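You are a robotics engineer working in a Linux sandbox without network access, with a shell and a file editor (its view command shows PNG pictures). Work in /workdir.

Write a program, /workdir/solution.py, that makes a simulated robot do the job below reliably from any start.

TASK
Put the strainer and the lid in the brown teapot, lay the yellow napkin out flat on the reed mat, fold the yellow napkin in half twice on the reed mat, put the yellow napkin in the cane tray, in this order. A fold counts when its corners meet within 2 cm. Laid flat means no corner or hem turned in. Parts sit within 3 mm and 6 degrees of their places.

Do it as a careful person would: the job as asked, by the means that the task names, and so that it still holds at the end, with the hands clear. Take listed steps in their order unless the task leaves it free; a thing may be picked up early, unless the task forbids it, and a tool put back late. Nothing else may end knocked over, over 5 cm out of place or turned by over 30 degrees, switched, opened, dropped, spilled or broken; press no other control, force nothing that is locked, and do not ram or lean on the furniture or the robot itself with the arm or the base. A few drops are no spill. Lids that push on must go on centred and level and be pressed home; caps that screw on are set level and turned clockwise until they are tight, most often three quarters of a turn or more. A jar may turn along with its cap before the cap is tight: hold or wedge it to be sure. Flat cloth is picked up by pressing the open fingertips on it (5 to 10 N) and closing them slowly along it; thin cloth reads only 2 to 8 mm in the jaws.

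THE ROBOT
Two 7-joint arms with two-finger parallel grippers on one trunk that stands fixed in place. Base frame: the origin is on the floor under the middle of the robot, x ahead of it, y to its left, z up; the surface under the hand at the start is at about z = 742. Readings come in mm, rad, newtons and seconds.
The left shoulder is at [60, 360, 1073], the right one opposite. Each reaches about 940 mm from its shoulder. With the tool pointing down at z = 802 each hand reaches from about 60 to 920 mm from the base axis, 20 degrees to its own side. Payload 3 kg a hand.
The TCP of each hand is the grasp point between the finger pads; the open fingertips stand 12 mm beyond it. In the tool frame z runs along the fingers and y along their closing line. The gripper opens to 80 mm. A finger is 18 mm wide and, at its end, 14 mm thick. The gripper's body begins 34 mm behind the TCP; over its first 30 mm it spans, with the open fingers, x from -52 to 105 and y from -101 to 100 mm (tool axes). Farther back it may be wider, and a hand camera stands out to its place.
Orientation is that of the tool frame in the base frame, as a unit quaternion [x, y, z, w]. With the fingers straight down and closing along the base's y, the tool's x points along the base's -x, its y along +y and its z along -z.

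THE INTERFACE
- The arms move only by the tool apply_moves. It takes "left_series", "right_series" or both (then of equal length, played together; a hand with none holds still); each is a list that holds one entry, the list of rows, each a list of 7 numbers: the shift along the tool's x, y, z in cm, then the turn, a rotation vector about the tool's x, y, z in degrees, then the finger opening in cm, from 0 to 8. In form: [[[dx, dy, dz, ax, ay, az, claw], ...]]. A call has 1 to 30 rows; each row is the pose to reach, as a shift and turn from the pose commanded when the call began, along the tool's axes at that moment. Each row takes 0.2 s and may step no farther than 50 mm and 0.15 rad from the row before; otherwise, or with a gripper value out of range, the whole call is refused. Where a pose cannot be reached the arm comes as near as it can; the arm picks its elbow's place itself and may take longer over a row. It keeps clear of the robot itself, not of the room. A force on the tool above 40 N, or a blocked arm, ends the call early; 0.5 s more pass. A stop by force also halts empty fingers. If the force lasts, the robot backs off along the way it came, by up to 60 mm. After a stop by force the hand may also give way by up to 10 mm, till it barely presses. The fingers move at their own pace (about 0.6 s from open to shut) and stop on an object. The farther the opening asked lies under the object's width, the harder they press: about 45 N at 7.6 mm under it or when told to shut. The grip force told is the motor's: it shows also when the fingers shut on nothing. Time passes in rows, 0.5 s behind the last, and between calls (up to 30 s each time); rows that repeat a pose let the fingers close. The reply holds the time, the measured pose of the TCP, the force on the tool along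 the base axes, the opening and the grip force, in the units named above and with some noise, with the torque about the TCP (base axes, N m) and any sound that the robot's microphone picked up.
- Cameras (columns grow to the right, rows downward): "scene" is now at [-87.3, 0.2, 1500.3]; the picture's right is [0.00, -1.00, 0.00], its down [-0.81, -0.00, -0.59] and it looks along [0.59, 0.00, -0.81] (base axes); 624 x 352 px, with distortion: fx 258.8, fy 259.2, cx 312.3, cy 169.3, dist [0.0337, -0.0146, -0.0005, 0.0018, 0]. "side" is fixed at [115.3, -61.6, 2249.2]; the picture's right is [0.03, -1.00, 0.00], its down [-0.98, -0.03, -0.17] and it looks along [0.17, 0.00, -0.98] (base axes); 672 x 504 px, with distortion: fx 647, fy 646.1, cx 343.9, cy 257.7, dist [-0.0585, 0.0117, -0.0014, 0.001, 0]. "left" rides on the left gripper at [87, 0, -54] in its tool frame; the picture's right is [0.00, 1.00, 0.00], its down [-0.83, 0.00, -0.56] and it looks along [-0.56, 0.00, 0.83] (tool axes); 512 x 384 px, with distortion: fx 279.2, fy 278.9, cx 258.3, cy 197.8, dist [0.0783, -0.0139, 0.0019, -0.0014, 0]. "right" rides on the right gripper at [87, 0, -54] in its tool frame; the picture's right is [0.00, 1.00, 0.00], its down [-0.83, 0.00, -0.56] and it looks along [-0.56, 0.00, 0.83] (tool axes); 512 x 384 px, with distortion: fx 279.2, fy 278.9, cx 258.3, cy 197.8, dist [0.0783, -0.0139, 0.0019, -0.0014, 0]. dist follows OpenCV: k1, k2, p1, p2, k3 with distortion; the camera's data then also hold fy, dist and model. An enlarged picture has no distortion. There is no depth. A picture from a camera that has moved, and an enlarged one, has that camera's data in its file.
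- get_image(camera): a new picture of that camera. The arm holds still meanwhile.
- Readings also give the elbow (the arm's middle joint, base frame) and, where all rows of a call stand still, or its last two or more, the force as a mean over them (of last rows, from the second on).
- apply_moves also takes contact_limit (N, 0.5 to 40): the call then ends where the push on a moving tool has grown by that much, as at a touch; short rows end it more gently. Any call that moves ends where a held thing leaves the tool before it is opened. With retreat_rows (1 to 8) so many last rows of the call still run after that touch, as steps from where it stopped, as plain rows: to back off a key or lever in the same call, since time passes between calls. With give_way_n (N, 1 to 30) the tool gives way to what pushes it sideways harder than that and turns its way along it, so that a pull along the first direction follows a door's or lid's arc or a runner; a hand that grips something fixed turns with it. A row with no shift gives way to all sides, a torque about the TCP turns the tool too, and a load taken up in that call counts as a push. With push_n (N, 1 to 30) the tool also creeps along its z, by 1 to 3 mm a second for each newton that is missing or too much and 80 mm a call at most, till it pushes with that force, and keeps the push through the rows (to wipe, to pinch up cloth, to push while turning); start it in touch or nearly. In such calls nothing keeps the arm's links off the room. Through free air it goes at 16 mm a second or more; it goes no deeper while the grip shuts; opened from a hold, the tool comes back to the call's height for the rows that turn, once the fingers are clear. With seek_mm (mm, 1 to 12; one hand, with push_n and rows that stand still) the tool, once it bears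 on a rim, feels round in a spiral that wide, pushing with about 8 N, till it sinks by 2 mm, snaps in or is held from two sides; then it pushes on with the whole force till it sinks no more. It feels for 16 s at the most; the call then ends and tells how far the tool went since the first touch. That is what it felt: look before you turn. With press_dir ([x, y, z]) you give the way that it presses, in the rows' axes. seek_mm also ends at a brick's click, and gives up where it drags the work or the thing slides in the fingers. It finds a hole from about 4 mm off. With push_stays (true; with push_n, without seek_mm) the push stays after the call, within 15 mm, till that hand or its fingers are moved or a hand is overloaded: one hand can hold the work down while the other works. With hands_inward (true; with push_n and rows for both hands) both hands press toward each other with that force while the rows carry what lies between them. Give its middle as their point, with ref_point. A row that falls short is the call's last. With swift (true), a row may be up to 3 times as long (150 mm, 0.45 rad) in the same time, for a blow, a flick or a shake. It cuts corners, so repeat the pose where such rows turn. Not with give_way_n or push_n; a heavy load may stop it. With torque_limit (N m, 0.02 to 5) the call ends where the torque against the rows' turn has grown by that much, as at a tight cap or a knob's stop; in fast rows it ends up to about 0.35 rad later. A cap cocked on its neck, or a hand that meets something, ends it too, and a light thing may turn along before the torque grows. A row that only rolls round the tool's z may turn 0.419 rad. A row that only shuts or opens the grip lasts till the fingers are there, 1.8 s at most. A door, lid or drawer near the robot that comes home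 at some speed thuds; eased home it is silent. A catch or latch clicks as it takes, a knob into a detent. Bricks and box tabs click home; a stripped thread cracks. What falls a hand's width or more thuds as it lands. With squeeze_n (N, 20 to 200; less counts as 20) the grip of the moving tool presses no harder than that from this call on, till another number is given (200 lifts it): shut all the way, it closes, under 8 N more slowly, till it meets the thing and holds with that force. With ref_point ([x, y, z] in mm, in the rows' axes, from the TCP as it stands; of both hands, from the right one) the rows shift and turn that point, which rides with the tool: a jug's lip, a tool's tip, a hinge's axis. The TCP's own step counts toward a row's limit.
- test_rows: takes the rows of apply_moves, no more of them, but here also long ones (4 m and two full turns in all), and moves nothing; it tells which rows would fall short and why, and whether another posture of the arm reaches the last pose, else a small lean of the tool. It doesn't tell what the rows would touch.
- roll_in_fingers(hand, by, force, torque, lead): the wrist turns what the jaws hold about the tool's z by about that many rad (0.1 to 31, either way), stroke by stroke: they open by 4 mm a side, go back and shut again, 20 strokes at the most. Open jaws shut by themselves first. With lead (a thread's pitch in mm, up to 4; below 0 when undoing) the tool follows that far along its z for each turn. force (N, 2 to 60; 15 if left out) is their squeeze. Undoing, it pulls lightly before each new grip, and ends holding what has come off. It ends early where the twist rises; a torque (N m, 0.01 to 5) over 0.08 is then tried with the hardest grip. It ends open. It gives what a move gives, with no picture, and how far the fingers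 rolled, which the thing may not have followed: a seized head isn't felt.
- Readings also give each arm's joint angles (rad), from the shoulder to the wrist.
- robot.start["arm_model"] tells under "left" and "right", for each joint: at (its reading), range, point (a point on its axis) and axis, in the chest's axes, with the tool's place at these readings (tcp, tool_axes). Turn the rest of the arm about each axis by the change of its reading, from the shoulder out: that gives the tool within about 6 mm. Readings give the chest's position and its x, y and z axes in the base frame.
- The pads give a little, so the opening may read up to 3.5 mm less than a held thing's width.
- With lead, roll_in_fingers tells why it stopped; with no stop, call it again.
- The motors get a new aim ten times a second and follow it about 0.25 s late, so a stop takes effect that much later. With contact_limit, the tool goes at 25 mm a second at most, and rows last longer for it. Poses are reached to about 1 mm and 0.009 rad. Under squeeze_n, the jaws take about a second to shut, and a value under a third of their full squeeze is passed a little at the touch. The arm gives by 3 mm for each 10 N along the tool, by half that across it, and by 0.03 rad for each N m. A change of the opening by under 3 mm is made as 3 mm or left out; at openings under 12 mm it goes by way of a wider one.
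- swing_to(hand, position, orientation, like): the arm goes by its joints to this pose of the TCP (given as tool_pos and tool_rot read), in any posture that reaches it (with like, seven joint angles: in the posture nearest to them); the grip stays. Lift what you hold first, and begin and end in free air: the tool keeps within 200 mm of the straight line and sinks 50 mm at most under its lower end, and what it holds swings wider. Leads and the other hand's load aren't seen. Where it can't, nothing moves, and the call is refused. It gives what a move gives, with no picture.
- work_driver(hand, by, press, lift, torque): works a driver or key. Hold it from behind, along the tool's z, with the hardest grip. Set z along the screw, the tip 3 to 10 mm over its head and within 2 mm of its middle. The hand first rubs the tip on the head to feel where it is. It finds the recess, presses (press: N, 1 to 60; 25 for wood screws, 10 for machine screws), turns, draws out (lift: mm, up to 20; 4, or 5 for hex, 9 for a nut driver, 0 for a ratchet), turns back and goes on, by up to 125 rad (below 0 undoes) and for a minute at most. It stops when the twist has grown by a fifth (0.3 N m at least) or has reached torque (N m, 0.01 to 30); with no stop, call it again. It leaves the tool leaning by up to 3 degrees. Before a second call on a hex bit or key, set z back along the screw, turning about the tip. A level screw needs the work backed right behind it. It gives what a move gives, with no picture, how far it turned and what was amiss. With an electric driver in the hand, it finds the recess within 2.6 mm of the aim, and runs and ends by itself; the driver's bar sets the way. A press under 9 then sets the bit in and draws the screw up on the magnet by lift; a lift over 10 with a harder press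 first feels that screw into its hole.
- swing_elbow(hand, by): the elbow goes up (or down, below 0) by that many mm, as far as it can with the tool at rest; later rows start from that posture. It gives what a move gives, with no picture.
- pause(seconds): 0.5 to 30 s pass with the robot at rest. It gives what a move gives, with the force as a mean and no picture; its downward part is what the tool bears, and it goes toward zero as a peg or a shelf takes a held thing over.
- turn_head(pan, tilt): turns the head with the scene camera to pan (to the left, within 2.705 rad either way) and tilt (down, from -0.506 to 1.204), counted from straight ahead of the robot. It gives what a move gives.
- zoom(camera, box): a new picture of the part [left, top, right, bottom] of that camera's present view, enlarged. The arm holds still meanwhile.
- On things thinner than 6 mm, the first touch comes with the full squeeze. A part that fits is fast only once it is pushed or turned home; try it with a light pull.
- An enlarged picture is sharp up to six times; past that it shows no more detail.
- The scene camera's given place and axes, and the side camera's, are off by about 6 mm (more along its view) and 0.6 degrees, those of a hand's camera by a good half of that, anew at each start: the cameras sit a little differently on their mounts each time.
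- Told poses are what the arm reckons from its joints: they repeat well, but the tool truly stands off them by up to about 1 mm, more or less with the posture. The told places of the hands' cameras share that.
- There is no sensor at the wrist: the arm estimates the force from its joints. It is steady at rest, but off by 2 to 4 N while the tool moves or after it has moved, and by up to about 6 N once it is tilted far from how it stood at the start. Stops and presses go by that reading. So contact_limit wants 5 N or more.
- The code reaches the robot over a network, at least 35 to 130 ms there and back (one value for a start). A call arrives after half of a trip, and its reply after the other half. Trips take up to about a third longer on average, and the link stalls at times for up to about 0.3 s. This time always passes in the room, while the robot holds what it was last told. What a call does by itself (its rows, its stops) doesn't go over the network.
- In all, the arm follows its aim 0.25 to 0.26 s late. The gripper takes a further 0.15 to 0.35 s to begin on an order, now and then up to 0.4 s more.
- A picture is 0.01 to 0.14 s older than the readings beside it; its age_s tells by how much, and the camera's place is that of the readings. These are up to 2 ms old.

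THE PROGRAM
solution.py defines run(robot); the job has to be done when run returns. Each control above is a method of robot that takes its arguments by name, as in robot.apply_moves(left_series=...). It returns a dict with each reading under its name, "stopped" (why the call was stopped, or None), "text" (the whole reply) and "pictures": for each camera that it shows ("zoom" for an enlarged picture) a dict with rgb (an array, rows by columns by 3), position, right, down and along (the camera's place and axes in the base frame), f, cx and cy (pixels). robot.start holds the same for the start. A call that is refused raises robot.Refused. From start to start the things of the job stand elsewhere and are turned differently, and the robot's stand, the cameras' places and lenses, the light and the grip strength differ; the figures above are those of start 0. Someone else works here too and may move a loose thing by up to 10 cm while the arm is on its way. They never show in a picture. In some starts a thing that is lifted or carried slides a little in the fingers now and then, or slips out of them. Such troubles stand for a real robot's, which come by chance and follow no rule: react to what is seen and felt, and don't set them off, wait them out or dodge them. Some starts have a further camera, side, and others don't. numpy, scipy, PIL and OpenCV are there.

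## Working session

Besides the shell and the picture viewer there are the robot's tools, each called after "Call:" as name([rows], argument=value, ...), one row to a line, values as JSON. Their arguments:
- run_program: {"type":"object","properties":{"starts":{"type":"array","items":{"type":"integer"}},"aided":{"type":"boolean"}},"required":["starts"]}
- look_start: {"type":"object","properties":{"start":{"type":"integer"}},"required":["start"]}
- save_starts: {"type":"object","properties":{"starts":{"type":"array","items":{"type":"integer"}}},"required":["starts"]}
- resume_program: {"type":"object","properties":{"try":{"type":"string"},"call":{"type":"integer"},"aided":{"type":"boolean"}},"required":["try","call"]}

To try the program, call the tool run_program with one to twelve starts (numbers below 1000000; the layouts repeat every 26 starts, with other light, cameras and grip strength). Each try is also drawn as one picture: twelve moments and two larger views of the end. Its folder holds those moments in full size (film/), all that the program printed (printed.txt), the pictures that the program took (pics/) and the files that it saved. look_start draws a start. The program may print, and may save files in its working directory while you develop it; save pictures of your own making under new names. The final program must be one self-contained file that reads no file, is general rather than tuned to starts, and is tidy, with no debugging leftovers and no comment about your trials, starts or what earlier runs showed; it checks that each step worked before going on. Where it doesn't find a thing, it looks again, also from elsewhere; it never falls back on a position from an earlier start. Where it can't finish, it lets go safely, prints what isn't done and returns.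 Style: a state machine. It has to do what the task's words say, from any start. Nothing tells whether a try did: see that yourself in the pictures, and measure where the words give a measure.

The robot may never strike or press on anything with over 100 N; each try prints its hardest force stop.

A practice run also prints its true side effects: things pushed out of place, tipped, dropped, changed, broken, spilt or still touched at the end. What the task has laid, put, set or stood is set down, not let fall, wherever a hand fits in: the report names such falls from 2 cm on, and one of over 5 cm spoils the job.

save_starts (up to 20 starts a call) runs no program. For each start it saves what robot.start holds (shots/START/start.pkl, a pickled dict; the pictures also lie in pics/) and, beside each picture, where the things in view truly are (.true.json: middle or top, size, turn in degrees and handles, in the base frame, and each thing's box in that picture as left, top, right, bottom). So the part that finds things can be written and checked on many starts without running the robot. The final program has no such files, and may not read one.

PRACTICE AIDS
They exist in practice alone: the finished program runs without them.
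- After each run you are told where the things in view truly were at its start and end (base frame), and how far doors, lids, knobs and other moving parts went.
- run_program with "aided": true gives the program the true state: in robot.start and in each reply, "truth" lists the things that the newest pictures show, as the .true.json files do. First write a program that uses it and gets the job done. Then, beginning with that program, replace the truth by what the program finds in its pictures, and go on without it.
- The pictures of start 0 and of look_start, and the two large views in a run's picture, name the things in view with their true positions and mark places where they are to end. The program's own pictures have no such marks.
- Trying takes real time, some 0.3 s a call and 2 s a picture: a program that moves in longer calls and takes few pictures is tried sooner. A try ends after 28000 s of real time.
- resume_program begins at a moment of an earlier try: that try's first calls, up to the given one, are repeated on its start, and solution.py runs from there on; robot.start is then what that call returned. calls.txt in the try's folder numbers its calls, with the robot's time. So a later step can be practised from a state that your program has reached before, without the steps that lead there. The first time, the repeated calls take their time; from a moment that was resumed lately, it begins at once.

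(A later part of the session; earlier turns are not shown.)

```bash
cd /workdir/dev; wc -l p_*.py; cat p_head.py p_core.py
```

```text
  413 p_cloth.py
  306 p_core.py
  171 p_eyes.py
  268 p_fold.py
    4 p_head.py
   64 p_job.py
  215 p_outline.py
  115 p_shapes.py
  175 p_teapot.py
 1731 total
"""Puts the strainer and the lid in the teapot, lays the napkin out flat, folds it twice and stows it in the tray.

Lengths are in mm and angles in degrees, in the robot's base frame. Job at the end of the file is the state machine.
"""
import copy
from collections import Counter, namedtuple
from itertools import product

import cv2
import numpy as np
from scipy.ndimage import gaussian_filter1d, maximum_filter1d, median_filter
from scipy.optimize import least_squares
from scipy.spatial.transform import Rotation

HANDS = ("left", "right")
SIDE = {"left": 1.0, "right": -1.0}
UP = np.array([0.0, 0.0, 1.0])
FINGERS_DOWN = np.diag([-1.0, 1.0, -1.0])
FINGERTIP = 12.0          # mm from the TCP to the end of the fingers
FINGER_WIDTH = 18.0
WRIST_BACK, WRIST_SIDE = 207.0, 88.0
ARM_SPAN = 702.0          # shoulder to wrist, a little short of the stretched arm
SAFE_HEIGHT = 890.0       # the fingers pass over everything on the table

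# A stop on a hand's way. None keeps a value; step is the length of a row in mm.
To = namedtuple("To", "position rotation claw step", defaults=(None, None, None, 45.0))


# ---------------------------------------------------------------- geometry

def unit(v):
    v = np.asarray(v, float)
    return v / max(np.linalg.norm(v), 1e-9)


def dist(a, b):
    return float(np.linalg.norm(np.asarray(a, float) - np.asarray(b, float)))


def heading(v):
    return float(np.degrees(np.arctan2(v[1], v[0])))


def along(degrees):
    return np.array([np.cos(np.radians(degrees)), np.sin(np.radians(degrees))])


def wrap(degrees):
    return (degrees + 180.0) % 360.0 - 180.0


def across(v):
    """The plane vector turned a quarter to the left."""
    return np.array([-v[1], v[0]], float)


def at(xy, z):
    return np.array([xy[0], xy[1], z], float)


def turn(axis, degrees):
    return Rotation.from_rotvec(unit(axis) * np.radians(degrees)).as_matrix()


def tool(yaw, tilt=0.0):
    """Fingers down, the camera behind them as seen along yaw; tilt swings the fingers toward yaw."""
    return turn(UP, yaw) @ turn([0, -1, 0], tilt) @ FINGERS_DOWN


def fingertip_drop(rotation, claw):
    """How far the lowest edge of the fingertips lies under the TCP."""
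    return float(np.abs(rotation[2]) @ [FINGER_WIDTH / 2, claw / 2 + 7, FINGERTIP])


def other(hand):
    return HANDS[hand == "left"]


def yaw_of(rotation):
    q = Rotation.from_matrix(rotation @ FINGERS_DOWN).as_quat()
    return wrap(2 * np.degrees(np.arctan2(q[2], q[3])))


# ---------------------------------------------------------------- arms

class Arms:
    """Moves the two hands through poses given in the base frame."""

    def __init__(self, robot):
        self.robot = robot
        self.reading = dict(robot.start)
        self.aim = {h: self.pose(h) for h in HANDS}
        self.claw = {h: min(self.opening(h), 80.0) if self.grip(h) < 3 else 0.0 for h in HANDS}
        chest = np.array(robot.start["chest position"])
        self.shoulder = {h: chest + robot.start["arm_model"][h]["point"][0] for h in HANDS}

    def pose(self, hand):
        return (np.array(self.reading[hand + "_tool_pos"], float),
                Rotation.from_quat(self.reading[hand + "_tool_rot"]).as_matrix())

    def opening(self, hand):
        return self.reading[hand + "_opening"]

    def grip(self, hand):
        return self.reading[hand + "_grasp_force"]

    def force(self, hand):
        return np.array(self.reading[hand + "_ft_force"], float)

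    def call(self, name, **arguments):
        reply = getattr(self.robot, name)(**arguments)
        self.reading.update(reply)
        return reply

    def bearing(self, hand, point):
        return heading(np.asarray(point)[:2] - self.shoulder[hand][:2])

    def spare(self, hand, position, rotation):
        """How many mm of reach the arm has left at this pose."""
        axis = rotation[:, 2]
        d = position - WRIST_BACK * axis - self.shoulder[hand]
        lengthwise = d @ axis
        return ARM_SPAN - np.hypot(lengthwise, np.linalg.norm(d - lengthwise * axis) - WRIST_SIDE)

    def softness(self, hand, position):
        """How many times more the arm gives under a push here than it does nearer to the robot."""
        return float(np.clip((dist(position[:2], self.shoulder[hand][:2]) / 560) ** 2, 1, 2.2))

    def leaned(self, hand, position, rotation, stretch=0.0):
        """The rotation, with the fingers swung outward as far as it takes to reach the position."""
        hinge = at(-across(along(self.bearing(hand, position))), 0)
        options = [turn(hinge, a) @ rotation for a in range(0, 61, 3)]
        spare = [self.spare(hand, position, r) + stretch for r in options]
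        return next((r for r, s in zip(options, spare) if s >= 0), options[int(np.argmax(spare))])

    def roll(self, hand, position, yaw):
        """How far the wrist is rolled from the middle of its range."""
        return wrap(yaw - self.bearing(hand, position) + 45 * SIDE[hand])

    def rows(self, hand, poses):
        p0, r0 = self.aim[hand]
        return [[float(v) for v in (*(r0.T @ (p - p0) / 10),
                                    *Rotation.from_matrix(r0.T @ r).as_rotvec(degrees=True), claw / 10)]
                for p, r, claw in poses]

    def unwound(self, hand, position, rotation):
        """A pose as six numbers that blend without taking the wrist through its end stop."""
        yaw = yaw_of(rotation)
        lean = Rotation.from_matrix(turn(UP, -yaw) @ rotation @ FINGERS_DOWN).as_rotvec(degrees=True)
        yaw = self.roll(hand, position, yaw) + self.bearing(hand, position) - 45 * SIDE[hand]
        return np.r_[position, yaw, lean[:2]]

    def trace(self, ways):
        """Cuts the ways of the hands into rows of equal number."""
        now = {h: To(*self.aim[h], self.claw[h]) for h in ways}
        poses = {h: [] for h in ways}
        for k in range(max(map(len, ways.values()))):
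            ends, count = {}, 1
            for h, way in ways.items():
                goal = To(*(old if new is None else new for old, new in zip(now[h], way[min(k, len(way) - 1)])))
                ends[h] = self.unwound(h, *now[h][:2]), self.unwound(h, *goal[:2])
                change = ends[h][1] - ends[h][0]
                count = max(count, int(np.ceil(np.linalg.norm(change[:3]) / goal.step)),
                            int(np.ceil((abs(change[3]) + np.linalg.norm(change[4:])) / 8.4)))
                now[h] = goal
            for h in ways:
                for v in np.linspace(*ends[h], count + 1)[1:]:
                    lean = Rotation.from_rotvec([v[4], v[5], 0], degrees=True).as_matrix()
                    poses[h].append((v[:3], turn(UP, v[3]) @ lean @ FINGERS_DOWN, now[h].claw))
        return poses

    def move(self, ways, rest=0, lead=False, **options):
        """Plays the ways together. True if every hand got to the end of its way.

        The fingers answer later than the arm; with lead they get their orders a row early.
        """
        poses = {h: p + p[-1:] * rest for h, p in self.trace(ways).items()}
        if lead:
            poses = {h: [(*now[:2], then[2]) for now, then in zip(p, p[1:] + p[-1:])] for h, p in poses.items()}
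        for first in range(0, len(next(iter(poses.values()))), 30):
            part = {h: p[first:first + 30] for h, p in poses.items()}
            reply = self.call("apply_moves", **{h + "_series": [self.rows(h, p)] for h, p in part.items()}, **options)
            arrived = not reply["stopped"]
            for h, p in part.items():
                position, rotation, self.claw[h] = p[-1]
                off = dist(self.pose(h)[0], position) > 12 or \
                    Rotation.from_matrix(rotation.T @ self.pose(h)[1]).magnitude() > 0.06
                self.aim[h] = self.pose(h) if reply["stopped"] or off else (position, rotation)
                arrived &= not off
            if not arrived:
                return False
        return True

    def clear(self, ways):
        """True if the hands can go these ways without falling short."""
        series = {}
        for h, poses in self.trace(ways).items():
            picked = np.linspace(len(poses) - 1, 0, min(len(poses), 30)).round().astype(int)[::-1]
            series[h + "_series"] = [self.rows(h, [poses[k] for k in picked])]
        try:
            return not any("fall short" in key for key in self.robot.test_rows(**series))
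        except self.robot.Refused:
            return False

    def swing(self, hand, position, rotation, **options):
        try:
            self.call("swing_to", hand=hand, position=position.tolist(),
                      orientation=Rotation.from_matrix(rotation).as_quat().tolist(), **options)
        except self.robot.Refused:
            return False
        self.aim[hand] = self.pose(hand)
        return True

    def unwind(self, hand):
        """Brings a twisted upper arm back into the plane of the arm, with the tool left where it is."""
        joints = [float(j) for j in self.reading[hand + "_joint angles"]]
        if abs(joints[2]) > 0.55 and self.aim[hand][0][2] > SAFE_HEIGHT + 30:
            joints[0] = -SIDE[hand] * float(np.radians(self.bearing(hand, self.aim[hand][0])))
            joints[2] = joints[4] = 0.0
            self.swing(hand, *self.aim[hand], like=joints)

    def travel(self, goals):
        """Lifts the hands off the work and apart, and takes them to their goals in free air."""
        gap = (self.aim["left"][0] - self.aim["right"][0])[:2]
        apart = at(unit(gap), 0) * max(340 - np.linalg.norm(gap), 0) / 2
        goals = {h: goal._replace(rotation=self.aim[h][1]) if goal.rotation is None else goal for h, goal in goals.items()}
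        ways = {h: [To(self.raised(h, 790), step=30), To(self.raised(h, SAFE_HEIGHT) + SIDE[h] * apart), goal]
                for h, goal in goals.items()}
        arrived = self.move(ways, rest=1)
        for hand in sorted(goals, key=lambda h: -SIDE[h] * goals[h].position[1]):
            self.unwind(hand)
            if not (arrived or self.move({hand: [To(self.raised(hand, SAFE_HEIGHT + 50)), goals[hand]]}, rest=1)):
                self.swing(hand, *goals[hand][:2])
        return all(dist(self.aim[h][0], goal.position) < 10 for h, goal in goals.items())

    def settle(self, hand):
        """Takes up what the hand is off its aim."""
        self.move({hand: [To(2 * self.aim[hand][0] - self.pose(hand)[0])]})

    def shifted(self, hand, by):
        return self.aim[hand][0] + np.asarray(by, float)

    def raised(self, hand, z):
        """Straight above the hand, no lower than z."""
        return at(self.aim[hand][0], max(self.aim[hand][0][2], z))


# ---------------------------------------------------------------- cameras

class View:
    """A picture with its camera."""

    def __init__(self, picture, gain=1.0):
        self.rgb = np.ascontiguousarray(picture["rgb"] * gain, np.float32)
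        self.position = np.array(picture["position"], float)
        self.axes = np.array([picture[k] for k in ("right", "down", "along")], float)
        self.focal = np.array([picture["f"], picture.get("fy", picture["f"])], float)
        self.centre = np.array([picture["cx"], picture["cy"]], float)
        self.distortion = np.array(picture.get("dist", np.zeros(5)), float)
        self.size = np.array(self.rgb.shape[1::-1], float)

    def remounted(self, error):
        """The same view from a camera that is shifted (mm) and turned (degrees) along its own axes."""
        view = copy.copy(self)
        view.position = self.position + error[:3] @ self.axes
        view.axes = Rotation.from_rotvec(error[3:], degrees=True).as_matrix() @ self.axes
        return view

    def pixels(self, points):
        local = (np.asarray(points, float) - self.position) @ self.axes.T
        depth = np.maximum(local[..., 2], 1e-3)
        x, y = np.clip(local[..., 0] / depth, -2, 2), np.clip(local[..., 1] / depth, -2, 2)
        k1, k2, p1, p2, k3 = self.distortion
        r = np.minimum(x * x + y * y, 3.0)
        gain = 1 + r * (k1 + r * (k2 + r * k3))
        return np.stack([x * gain + 2 * p1 * x * y + p2 * (r + 2 * x * x),
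                         y * gain + 2 * p2 * x * y + p1 * (r + 2 * y * y)], -1) * self.focal + self.centre

    def rays(self, pixels):
        flat = (np.asarray(pixels, float).reshape(-1, 2) - self.centre) / self.focal
        flat = cv2.undistortPoints(flat[:, None], np.eye(3), self.distortion)[:, 0]
        return np.c_[flat, np.ones(len(flat))] @ self.axes

    def on_plane(self, pixels, z):
        rays = self.rays(pixels)
        return self.position[:2] + rays[:, :2] * ((z - self.position[2]) / rays[:, 2])[:, None]


class Plan:
    """A view drawn onto a level plane: rows run along the base's x, columns along its y."""

    def __init__(self, view, middle, half, z, scale=1.0):
        self.origin = np.asarray(middle, float)[:2] - half
        self.scale, self.eye = scale, view.position - z * UP
        count = np.ceil(2 * np.broadcast_to(half, 2) / scale).astype(int)
        grid = np.stack(np.meshgrid(np.arange(count[0]), np.arange(count[1]), indexing="ij"), -1)
        self.grid = self.origin + grid * scale
        uv = view.pixels(np.dstack([self.grid, np.full(count, z)])).astype(np.float32)
        self.seen = ((uv > 1) & (uv < view.size - 2)).all(-1)
        self.rgb = cv2.remap(view.rgb, uv[..., 0], uv[..., 1], cv2.INTER_LINEAR)

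    def points(self, pixels):
        return self.origin + np.asarray(pixels, float)[..., ::-1] * self.scale

    def lifted(self, point, height):
        """Where a thing truly is that shows at this point but stands this high over the plane."""
        return point + (self.eye[:2] - point) * height / self.eye[2]

    def pixels(self, points):
        return ((np.asarray(points, float)[..., :2] - self.origin) / self.scale)[..., ::-1]
```

```bash
cd /workdir/dev; cat p_cloth.py
```

```text
# ---------------------------------------------------------------- laying the napkin out

CLOTH = 1.5               # mm that one layer stands over the surface
MOST_TILT = 24.0          # beyond it the gripper's body would meet the table
PINCH = 44.0              # opening from which the fingers gather one layer
# Where and how a hand stands on the cloth; out points to the corner that it gathers, if any.
Grip = namedtuple("Grip", "spot yaw tilt claw out", defaults=(PINCH, np.zeros(2)))
# An end of a stretch of edge to hang the napkin by: a "corner", a "tip" or a point of a "hem".
End = namedtuple("End", "point kind")
# The two hands in a line through the middle, this far apart, with the fingers tilted toward each other
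# (alike, or left and right); dip lowers the nearer finger of each.
Pair = namedtuple("Pair", "middle angle span tilt dip", defaults=(0.0,))


def moved(pair, by):
    return pair._replace(middle=pair.middle + by)


def blend(first, second, share):
    return Pair(*(a + share * (b - a) for a, b in zip(first, second)))


class ClothWork:
    """What the hands do with cloth."""

    def see_napkin(self):
        for place in self.table.places(self.napkin_at):
            for _ in range(3):
                hand = self.eyes.go_over(at(place, MAT_Z))
                napkin = self.table.napkin_in(self.eyes.close_up(hand, at(place, MAT_Z), 250), place, 280)
                if not napkin.found:
                    break
                place = self.napkin_at = napkin.middle
                if napkin.whole:
                    return napkin
        raise Stuck("the napkin was not found")

    def work_place(self, room=42):
        """The part of the mat that both hands reach best, no farther than room from its middle."""
        return np.clip([560.0, 0.0], self.table.mat - (room, 0), self.table.mat + room)

    def tilt_to_reach(self, hand, spot, yaw, wanted=0):
        tilts = sorted(range(-40, 21, 2), key=lambda tilt: abs(tilt - wanted))
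        return max(tilts, key=lambda tilt: min(self.arms.spare(hand, at(spot, 755), tool(yaw, tilt)), 0))

    def touch(self, grip, above=0.0):
        """The TCP with the fingertips that far above one layer of cloth."""
        return at(grip.spot, self.table.floor(grip.spot) + CLOTH + fingertip_drop(tool(grip.yaw, grip.tilt), 0) + above)

    def approach(self, grips):
        """The ways from free air down to just above the cloth."""
        gap = grips["left"].spot - grips["right"].spot if len(grips) == 2 else np.zeros(2)
        apart = at(unit(gap), 0) * np.clip(340 - np.linalg.norm(gap), 0, 200) / 2
        ways = {}
        for hand, grip in grips.items():
            rotation, high = tool(grip.yaw, grip.tilt), self.touch(grip, 135) + SIDE[hand] * apart
            ways[hand] = [To(high, self.arms.leaned(hand, high, rotation), grip.claw),
                          To(self.touch(grip, 28), rotation), To(self.touch(grip, 4), step=12)]
        return ways

    def possible(self, ways):
        """True if the ways have room and the arms can go them."""
        return all(self.table.has_room(p, r) for poses in self.arms.trace(ways).values() for p, r, _ in poses) \
            and self.arms.clear(ways)

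    def press(self, grips):
        """Presses the fingertips lightly on the cloth and tells at what heights they bear."""
        self.arms.move({h: [To(self.touch(grip, -2), step=3)] for h, grip in grips.items()})
        return {h: self.arms.pose(h)[0][2] for h in grips}

    def lift(self, ways, **options):
        """Slack cloth can feel as if it had left the fingers, so a stopped first lift is taken up again."""
        return self.arms.move(ways, **options) or self.arms.move(ways, **options)

    def pinch(self, grips):
        """Gathers the top layer at the grips and lifts it a little. True if every hand has cloth."""
        arms = self.arms
        if not arms.move(self.approach(grips)):
            return False
        z = {h: bearing - 1.1 * arms.softness(h, grips[h].spot) - 1.5 * min(self.misses, 2) for h, bearing in self.press(grips).items()}
        arms.move({h: [To(at(g.spot, z[h]), claw=0.0), To(at(g.spot - g.out * g.claw / 2, z[h]), step=12)] for h, g in grips.items()})
        arms.move({h: [To()] for h in grips})
        self.lift({h: [To(at(arms.aim[h][0], z[h] + 40), step=14)] for h in grips})
        self.misses = 0 if all(arms.opening(h) > 0.8 for h in grips) else self.misses + 1
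        return not self.misses

    def put_down(self, hands):
        """Lowers whatever cloth the hands have and lets it go."""
        arms = self.arms
        hands = [h for h in hands if arms.claw[h] == 0]
        if hands:
            spots = {h: arms.aim[h][0][:2] for h in hands}
            arms.move({h: [To(at(p, self.table.floor(p) + 26 + 14 * self.table.in_tray(p, 30)), step=35)] for h, p in spots.items()})
            arms.move({h: [To(claw=PINCH), To()] for h in hands})
            self.napkin_at = np.mean(list(spots.values()), 0)

    def stop(self, hand, spot, rotation, above, claw, step):
        """A stop with the fingertips that far above what the cloth lies on."""
        z = self.table.floor(spot) + above
        rotation = self.arms.leaned(hand, at(spot, z + FINGERTIP), rotation, 8)
        return To(at(spot - FINGERTIP * rotation[:2, 2], z + fingertip_drop(rotation, claw)), rotation, float(claw), step)

    def pair_stop(self, pair, above, claw=0.0, step=35.0):
        stops = {}
        for hand, least in zip(HANDS, np.broadcast_to(pair.tilt, 2)):
            spot, yaw = pair.middle + SIDE[hand] * along(pair.angle) * pair.span / 2, pair.angle + 90 + 90 * SIDE[hand]
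            tilt = max(np.arange(least, MOST_TILT + 1, 2), key=lambda t: min(self.arms.spare(hand, at(spot, 755), tool(yaw, t)), -8))
            stops[hand] = self.stop(hand, spot, turn(at(along(pair.angle), 0), -pair.dip) @ tool(yaw, tilt), above, claw, step)
        return stops

    def pair_approach(self, pair, claw):
        """The stops from free air down to just above the cloth."""
        return [self.pair_stop(pair._replace(span=340), 125, claw, 45), self.pair_stop(pair, 80, claw, 45),
                self.pair_stop(pair, 32, claw), self.pair_stop(pair, 6, claw, 14)]

    def pressing(self, pair, depth, step):
        """The stop with both hands pressed this deep into the cloth, and deeper where an arm is soft."""
        return {hand: stop._replace(position=stop.position - depth * self.arms.softness(hand, stop.position) * UP)
                for hand, stop in self.pair_stop(pair, CLOTH, 14.0, step).items()}

    @staticmethod
    def joined(stops, hands=HANDS):
        return {hand: [stop[hand] for stop in stops] for hand in hands}

    def slide_ways(self, middle, angle, by, turn_by, step):
        """The ways to slide the napkin under both hands, pressed on it about that middle; None if there are none."""
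        depth = 1.9 + 0.8 * min(self.setbacks["slid over"], 3)
        for span, tilt in ((215, 0), (175, 8), (135, 14)):
            pair = Pair(middle + along(angle) * (215 - span) / 2 * (turn_by == 0), angle, span, tilt)
            end = pair._replace(middle=pair.middle + by, angle=angle + turn_by)
            pairs = [blend(pair, end, share) for share in np.linspace(0, 1, 3 + int(abs(turn_by) / 15))]
            stops = self.pair_approach(pair, 14.0) + [self.pressing(pair, depth, 3)]
            stops += [self.pressing(p, depth, step) for p in pairs[1:]] + [self.pair_stop(pairs[-1], 30, 14.0, 15)]
            if self.possible(self.joined(stops)):
                return self.joined(stops)
        return None

    def slide(self, middle, angle, by, turn_by=0.0, step=14.0):
        """Shifts and turns the napkin; if the same slide has just been made in vain, the hands press harder from now on."""
        order = np.r_[middle, by, 2 * turn_by]
        self.setbacks["slid over"] += dist(order, self.last_slide) < 0.4 * np.linalg.norm(order[2:])
        ways = self.slide_ways(middle, angle, by, turn_by, step)
        if ways is None or not self.arms.move(ways):
            return False
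        self.napkin_at, self.last_slide = self.napkin_at + by, order
        return True


class SpreadStates(ClothWork):
    """The napkin is hung by one point or by a stretch of its edge and drawn out onto the mat."""

    def spread(self):
        self.undo("lay the napkin out flat")
        self.napkin = self.see_napkin()
        return self.smooth if self.napkin.area > 0.84 * NAPKIN ** 2 else self.choose_hanging

    def choose_hanging(self):
        self.count("spreading the napkin", 30)
        napkin = self.napkin
        self.cures[:] = 0
        self.stalls = 0 if napkin.area > self.widest + 2500 else self.stalls + 1
        self.widest = max(self.widest, napkin.area)
        if napkin.area < 0.56 * NAPKIN ** 2 and napkin.fill() > 0.865 - 0.03 * self.stalls:
            return self.peel
        if self.held and self.stalls < 3 or napkin.area > 0.45 * NAPKIN ** 2 and self.stalls == 0:
            for _, first, second in sorted(self.stretches(napkin), key=lambda found: -found[0])[:7]:
                for grips, ways, ends in self.lay_plans(napkin, first, second):
                    if self.possible({h: way + ways[h] for h, way in self.approach(grips).items()}):
                        self.plan = grips, ways, ends
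                        return self.lay
        self.stalls, self.widest = 0, 0.0
        return self.drag

    def drag(self):
        """Hangs the napkin by one corner, so that further corners show."""
        napkin, depth = self.napkin, 28 + 12 * min(self.misses, 3)
        corners = [c for c in napkin.corners if c.checked > 0.04 and not self.was_held(c.tip)]
        tips = sorted(napkin.edge[napkin.tips()], key=lambda p: -dist(p, napkin.middle) + self.chance.normal(0, 12))
        spots = [(c.tip, c.inward) for c in sorted(corners, key=lambda c: -c.checked)] + [(p, napkin.inward(p)) for p in tips]
        if not any(self.drag_by(tip + depth * inward, inward) for tip, inward in spots):
            raise Stuck("the napkin lies where no hand can take it")
        return self.spread

    def peel(self):
        """Layers that lie squarely on each other come along together when they are taken near their edges."""
        self.stalls, self.widest = 0, 0.0
        middle, *sides = self.napkin.box()
        for corner in sorted(self.napkin.corners, key=lambda c: 0.03 * self.was_held(c.tip) - c.checked + self.chance.normal(0, 0.01)):
            if self.drag_by_top(corner.tip, *(side * np.sign(side @ (middle - corner.tip)) for side in sides)):
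                return self.spread
        return self.drag

    def drag_by_top(self, corner, first, second):
        """Hangs the napkin by its top layer, well inside the corner from which these sides lead."""
        return self.drag_by(corner + 62 * unit(first) + 38 * unit(second), second)

    def drag_by(self, spot, inward):
        """Lifts the napkin by this spot and draws it out across the mat. False if the hand has no room there."""
        arms, table = self.arms, self.table
        left, right = (arms.spare(h, at(spot, 755), tool(0)) for h in HANDS)
        hand = HANDS[int(spot[1] < -310 or left < min(right, 10))]
        start = np.array([min(self.work_place()[0], 600), max(table.mat[1] - 150, -230 if hand == "left" else -500)])
        path = [at(start + (0, y), z) for y, z in ((0, 1140), (110, 1070), (260, 900), (370, 790), (430, 761))]
        options = []
        for last in (0, 180):
            yaw = heading(inward) + 90 + last
            grip = Grip(spot, yaw, self.tilt_to_reach(hand, spot, yaw))
            roll = max(abs(arms.roll(hand, p, y)) for p, y in ((spot, yaw), (path[0], last), (path[-1], last)))
            if roll < 155 and table.has_room(self.touch(grip), tool(yaw, grip.tilt)):
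                options.append((roll, last, grip))
        if not options:
            return False
        _, last, grip = min(options)
        aside = self.eyes.parked(other(hand), max((spot, path[0], path[-1]), key=lambda p: -SIDE[hand] * p[1]))
        arms.travel({hand: self.approach({hand: grip})[hand][0], other(hand): aside})
        way = [To(p, arms.leaned(hand, p, tool(y))) for p, y in zip([at(spot, 980)] + path, [grip.yaw] + 5 * [last])]
        laid = self.pinch({hand: grip}) and arms.move({hand: way[:2]}, rest=2) and arms.move({hand: way[2:]})
        self.put_down([hand])
        if laid:
            self.napkin_at, self.held = start + (0, 240), [start + (0, 440)]
        return True

    def was_held(self, point):
        return any(dist(point, held) < 60 for held in self.held)

    def stretches(self, napkin):
        """Stretches of edge to hang the napkin by, with the cloth to their left, as (merit, end, end)."""
        edge, count, hems = napkin.edge, len(napkin.edge), napkin.hems()
        corners = [c for c in napkin.corners if c.checked > 0.045]
        ends = [End(c.tip, "corner") for c in corners]
        ends += [End(p, "tip") for p in edge[napkin.tips()] if all(dist(p, c.tip) > 30 for c in corners)]
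        pairs = [(a, b) for a in ends for b in ends if 185 < dist(a.point, b.point) < 335]
        for corner in corners:
            for leg, order in zip(corner.legs, (1, -1)):
                if len(leg) > 140:
                    pairs.append((End(corner.tip, "corner"), End(leg[np.clip(len(leg) - 30, 130, 235)], "hem"))[::order])
        for a, b in pairs:
            length, off = dist(a.point, b.point), (edge - a.point) @ across(unit(b.point - a.point))
            i, j = (np.linalg.norm(edge - end.point, axis=1).argmin() for end in (a, b))
            between = (i + np.arange((j - i) % count)) % count
            if off[between].min() < -28 or off.max() < 70 or len(between) > 1.5 * length:
                continue
            held = sum(self.was_held(end.point) for end in (a, b))
            merit = 170 * hems[between].mean() + sum({"corner": 55, "hem": 35, "tip": 0}[end.kind] for end in (a, b))
            merit += -0.45 * abs(length - 285) + off.min().clip(-60) + 0.1 * off.max() + (0, 10, -200)[held]
            yield merit + self.chance.normal(0, 1 + 18 * self.stalls), a, b

    def lay_plans(self, napkin, first, second):
        """The ways to take this stretch with both hands and lay it, the handiest first."""
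        direction = unit(second.point - first.point)
        inward, spots = across(direction), []
        for end, toward in ((first, direction), (second, -direction)):
            spots.append((end.point + {"corner": 21 * (toward + inward), "hem": 16 * inward,
                                       "tip": 24 * napkin.inward(end.point)}[end.kind], end.kind, -unit(toward + inward)))
        options = []
        for left, right in (spots, spots[::-1]):
            angle = 90 + wrap(heading(left[0] - right[0]) - 90)
            far = np.sign(inward @ along(angle - 90))
            for wanted in (0, 14) if dist(left[0], right[0]) > 200 else (14, 20):
                grips = {}
                for hand, (spot, kind, out) in zip(HANDS, (left, right)):
                    yaw = angle - 90 - SIDE[hand] * (90 + 45 * far * (kind != "hem"))
                    grips[hand] = Grip(spot, yaw, self.tilt_to_reach(hand, spot, yaw, wanted), PINCH, out * (kind == "corner"))
                if abs(angle - 90) < 112:
                    options.append((abs(angle - 90) + wanted, grips, far, wanted))
        for _, grips, far, wanted in sorted(options, key=lambda option: option[0]):
            yield (grips, *self.lay_ways(grips, far, wanted))

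    def lay_ways(self, grips, far, tilt):
        """From the grips up to the hang and down onto the mat; far tells on which side the cloth trails."""
        left, right = (grips[h].spot - grips[h].out * PINCH / 2 for h in HANDS)
        angle, span, place = 90 + wrap(heading(left - right) - 90), dist(left, right), self.work_place()
        depth = 35.0 if any(g.out.any() for g in grips.values()) else 18.0
        hang, x_end = MAT_Z + NAPKIN - depth, place[0] - far * (NAPKIN / 2 - depth)
        x_start = np.clip(place[0] + 220 * far, 310, 810)
        turns = np.linspace([*(left + right) / 2, MAT_Z + 160, angle], [x_start, place[1], MAT_Z + 345, 90], 5)
        stops = [(v[:3], v[3], 49.0) for v in turns] + [(np.array([x, place[1], z]), 90, step) for x, z, step in (
            (x_start, hang + 22, 20), (x_start - 90 * far, hang - 40, 38), (x_end + 110 * far, MAT_Z + 90, 38),
            (x_end + 40 * far, MAT_Z + 30, 38))]
        ways, ends = {}, {}
        for hand, grip in grips.items():
            yaw, spot = grip.yaw - angle + 90, np.array([x_end, place[1] + SIDE[hand] * span / 2])
            ends[hand] = end = Grip(spot, yaw, self.tilt_to_reach(hand, spot, yaw, tilt), PINCH, turn(UP, 90 - angle)[:2, :2] @ grip.out)
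            points = [(middle + SIDE[hand] * at(along(a), 0) * span / 2, a, step) for middle, a, step in stops]
            ways[hand] = [To(p, self.arms.leaned(hand, p, tool(a - 90 + yaw, tilt)), step=step) for p, a, step in points]
            ways[hand].append(To(self.touch(end, 3), tool(yaw, end.tilt), step=15))
        return ways, ends

    def lay(self):
        arms, (grips, ways, ends) = self.arms, self.plan
        self.held = [grip.spot for grip in grips.values()]
        if not (self.pinch(grips) and arms.move(ways)):
            self.put_down(HANDS)
            return self.spread
        z = self.press(ends)
        arms.move({h: [To(at(g.spot, z[h] - (0.8 if g.out.any() else -3)), claw=PINCH + 8),
                       To(at(g.spot + g.out * (PINCH / 2 + 4), z[h] - (0.8 if g.out.any() else -3)), step=9)] for h, g in ends.items()})
        self.napkin_at, self.held = self.work_place(), [g.spot + 30 * g.out for g in ends.values()]
        return self.spread

    def smooth(self):
        """Works on the worst corner or hem until the napkin lies flat, square and well within the mat."""
        self.count("smoothing the napkin", 80)
        flaws, tries = self.napkin.flaws(), self.tries["smoothing the napkin"]
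        leeway = np.minimum(1.5 * self.cures + tries / 6, 1.5 + tries / 25 + np.arange(8) % 2)
        excess = np.array([flaw.size for flaw in flaws]) - leeway
        self.quad, self.worst = np.array([flaw.point for flaw in flaws[::2]]), int(excess.argmax())
        self.flaw = flaws[self.worst]
        astray = not self.table.on_mat(self.quad, min(tries / 3 - 2, 6)).all() or dist(self.quad.mean(0), self.work_place()) > 70
        slack = self.slackest()[0] - 1.5 * self.tries["drawing the napkin taut"]
        if tries % 13 == 0 and max(excess.max(), slack) > 3:
            return self.lay_again
        if slack > 18 and not astray:
            return self.tauten if self.tries["drawing the napkin taut"] < 2 else self.lay_again
        if excess.max() > 0:
            cures = (self.iron, self.comb) if self.flaw.size < 5 + 4 * (self.worst % 2) else (self.comb, self.iron)
            cures *= 1 if self.flaw.size > 18 else 2
            cure = cures[self.cures[self.worst]] if self.cures[self.worst] < len(cures) else self.lay_again
            return self.centre if astray and cure == self.iron else cure
        if astray:
            return self.centre
        if slack > 0:
            return self.tauten
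        self.done("lay the napkin out flat")
        return self.fold_once

    def slackest(self):
        """By how many mm the side or diagonal that is most amiss is too short, and the corners at its ends."""
        quad = self.quad
        sides = [(NAPKIN - 6 - dist(quad[k], quad[k - 1]), [k, k - 1]) for k in range(4)]
        diagonals = [((dist(*quad[1 - k::2]) - dist(*quad[k::2])) / 2 - 3, [k + 2, k]) for k in range(2)]
        return max(sides + diagonals)

    def tauten(self):
        """Draws those two corners apart, a little too far, since the cloth springs back."""
        self.count("drawing the napkin taut", 20)
        slack, ends = self.slackest()
        spots = [corner + 40 * unit(self.quad.mean(0) - corner) for corner in self.quad[ends]]
        for left, right in sorted((spots, spots[::-1]), key=lambda hands: hands[1][1] - hands[0][1]):
            pair = Pair((left + right) / 2, 90 + wrap(heading(left - right) - 90), dist(left, right), 0)
            wide = pair._replace(span=pair.span + slack + 13)
            ways = self.joined(self.pair_approach(pair, 14.0) + [self.pressing(p, 2.5, 3) for p in (pair, wide)]
                               + [self.pair_stop(wide, 30, 14.0, 10)])
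            if self.possible(ways):
                self.arms.move(ways)
                break
        return self.spread

    def lay_again(self):
        """Has the napkin hung by the corners that lie well."""
        self.held, self.stalls, self.widest = [self.flaw.point] * 2, 0, 0.0
        del self.tries["drawing the napkin taut"]
        return self.choose_hanging

    def crosswise(self):
        """The heading of the line from the napkin's right side to its left."""
        return heading(self.quad[2:].sum(0) - self.quad[:2].sum(0))

    def centre(self):
        """Draws the napkin by its leading end to where it is worked on."""
        middle, angle = self.quad.mean(0), self.crosswise()
        by, forward = self.work_place() - middle, along(angle - 90)
        lead = 85 * forward * (unit(by) @ forward)
        drawn = abs(90 - angle) > 10 and self.slide(middle + lead, angle, by + turn(UP, 90 - angle)[:2, :2] @ lead - lead, 90 - angle) \
            or self.slide(middle + lead, angle, by) or self.slide(middle, 90.0, by)
        return self.spread if drawn else self.lay_again

    def comb(self):
        """Slides the flawed end past the mat's edge, to be drawn back over it, which opens what is tucked under."""
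        flaw, middle, angle = self.flaw, self.quad.mean(0), self.crosswise()
        sign = np.sign(flaw.outward[0])
        edge = self.table.mat[0] + sign * (MAT_HALF + 36 + 2 * np.clip(flaw.size, 0, 34))
        by = np.array([edge - flaw.point[0], self.work_place()[1] - middle[1]])
        if abs(flaw.outward[0]) < 0.4 or not self.slide(middle + 25 * sign * along(angle - 90), angle, by, step=25):
            return self.turn_round
        self.quad = self.quad + by
        self.cures[self.worst] += 1
        self.arms.travel({h: To(self.arms.raised(h, SAFE_HEIGHT)) for h in HANDS})
        return self.centre

    def turn_round(self):
        """Turns the napkin a quarter, so that the flaw comes to the near end."""
        middle, quarter = self.quad.mean(0), int(np.sign(self.flaw.outward[1]))
        by = 90 * quarter + 90 - self.crosswise()
        if self.flaw.outward[0] > -0.4 and any(
                self.slide(middle, angle - by / 2, self.work_place() - middle, by) for angle in (90, 105, 75)):
            self.cures = np.roll(self.cures, 2 * quarter)
        else:
            self.cures[self.worst] += 1
        return self.spread

    def iron(self):
        """One hand holds the napkin down while the other strokes the flaw outward."""
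        arms, (point, direction, _) = self.arms, self.flaw
        start = point - direction * min(2 * dist(point, self.napkin.nearest(point)) + 55, 130)
        end, angle = point + 18 * direction, heading(direction)
        inward = unit(self.napkin.middle - start - 60 * direction)
        for hand, distance in product(HANDS[::1 if direction[1] > 0 else -1], (175, 200) if self.worst % 2 else (185, 230, 270)):
            anchor = start + distance * inward
            grips = {hand: Grip(start, angle + 180, min(self.tilt_to_reach(hand, p, angle + 180) for p in (start, end)), 0.0),
                     other(hand): Grip(anchor, angle, self.tilt_to_reach(other(hand), anchor, angle))}
            ways = self.approach(grips)
            finish = {hand: [To(self.touch(grips[hand]._replace(spot=end)))], other(hand): []}
            if self.possible({h: ways[h] + finish[h] for h in HANDS}):
                if arms.move(ways):
                    z = self.press(grips)[hand] + (1.1 if self.cures[self.worst] < 2 else 0.3)
                    arms.move({other(hand): [To(self.touch(grips[other(hand)], -4.5))],
                               hand: [To(at(start, z + 1)), To(at(start, z)), To(at(end, z), step=14), To(at(end, z + 25), claw=14.0)]})
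                break
        self.cures[self.worst] += 1
        return self.spread
```

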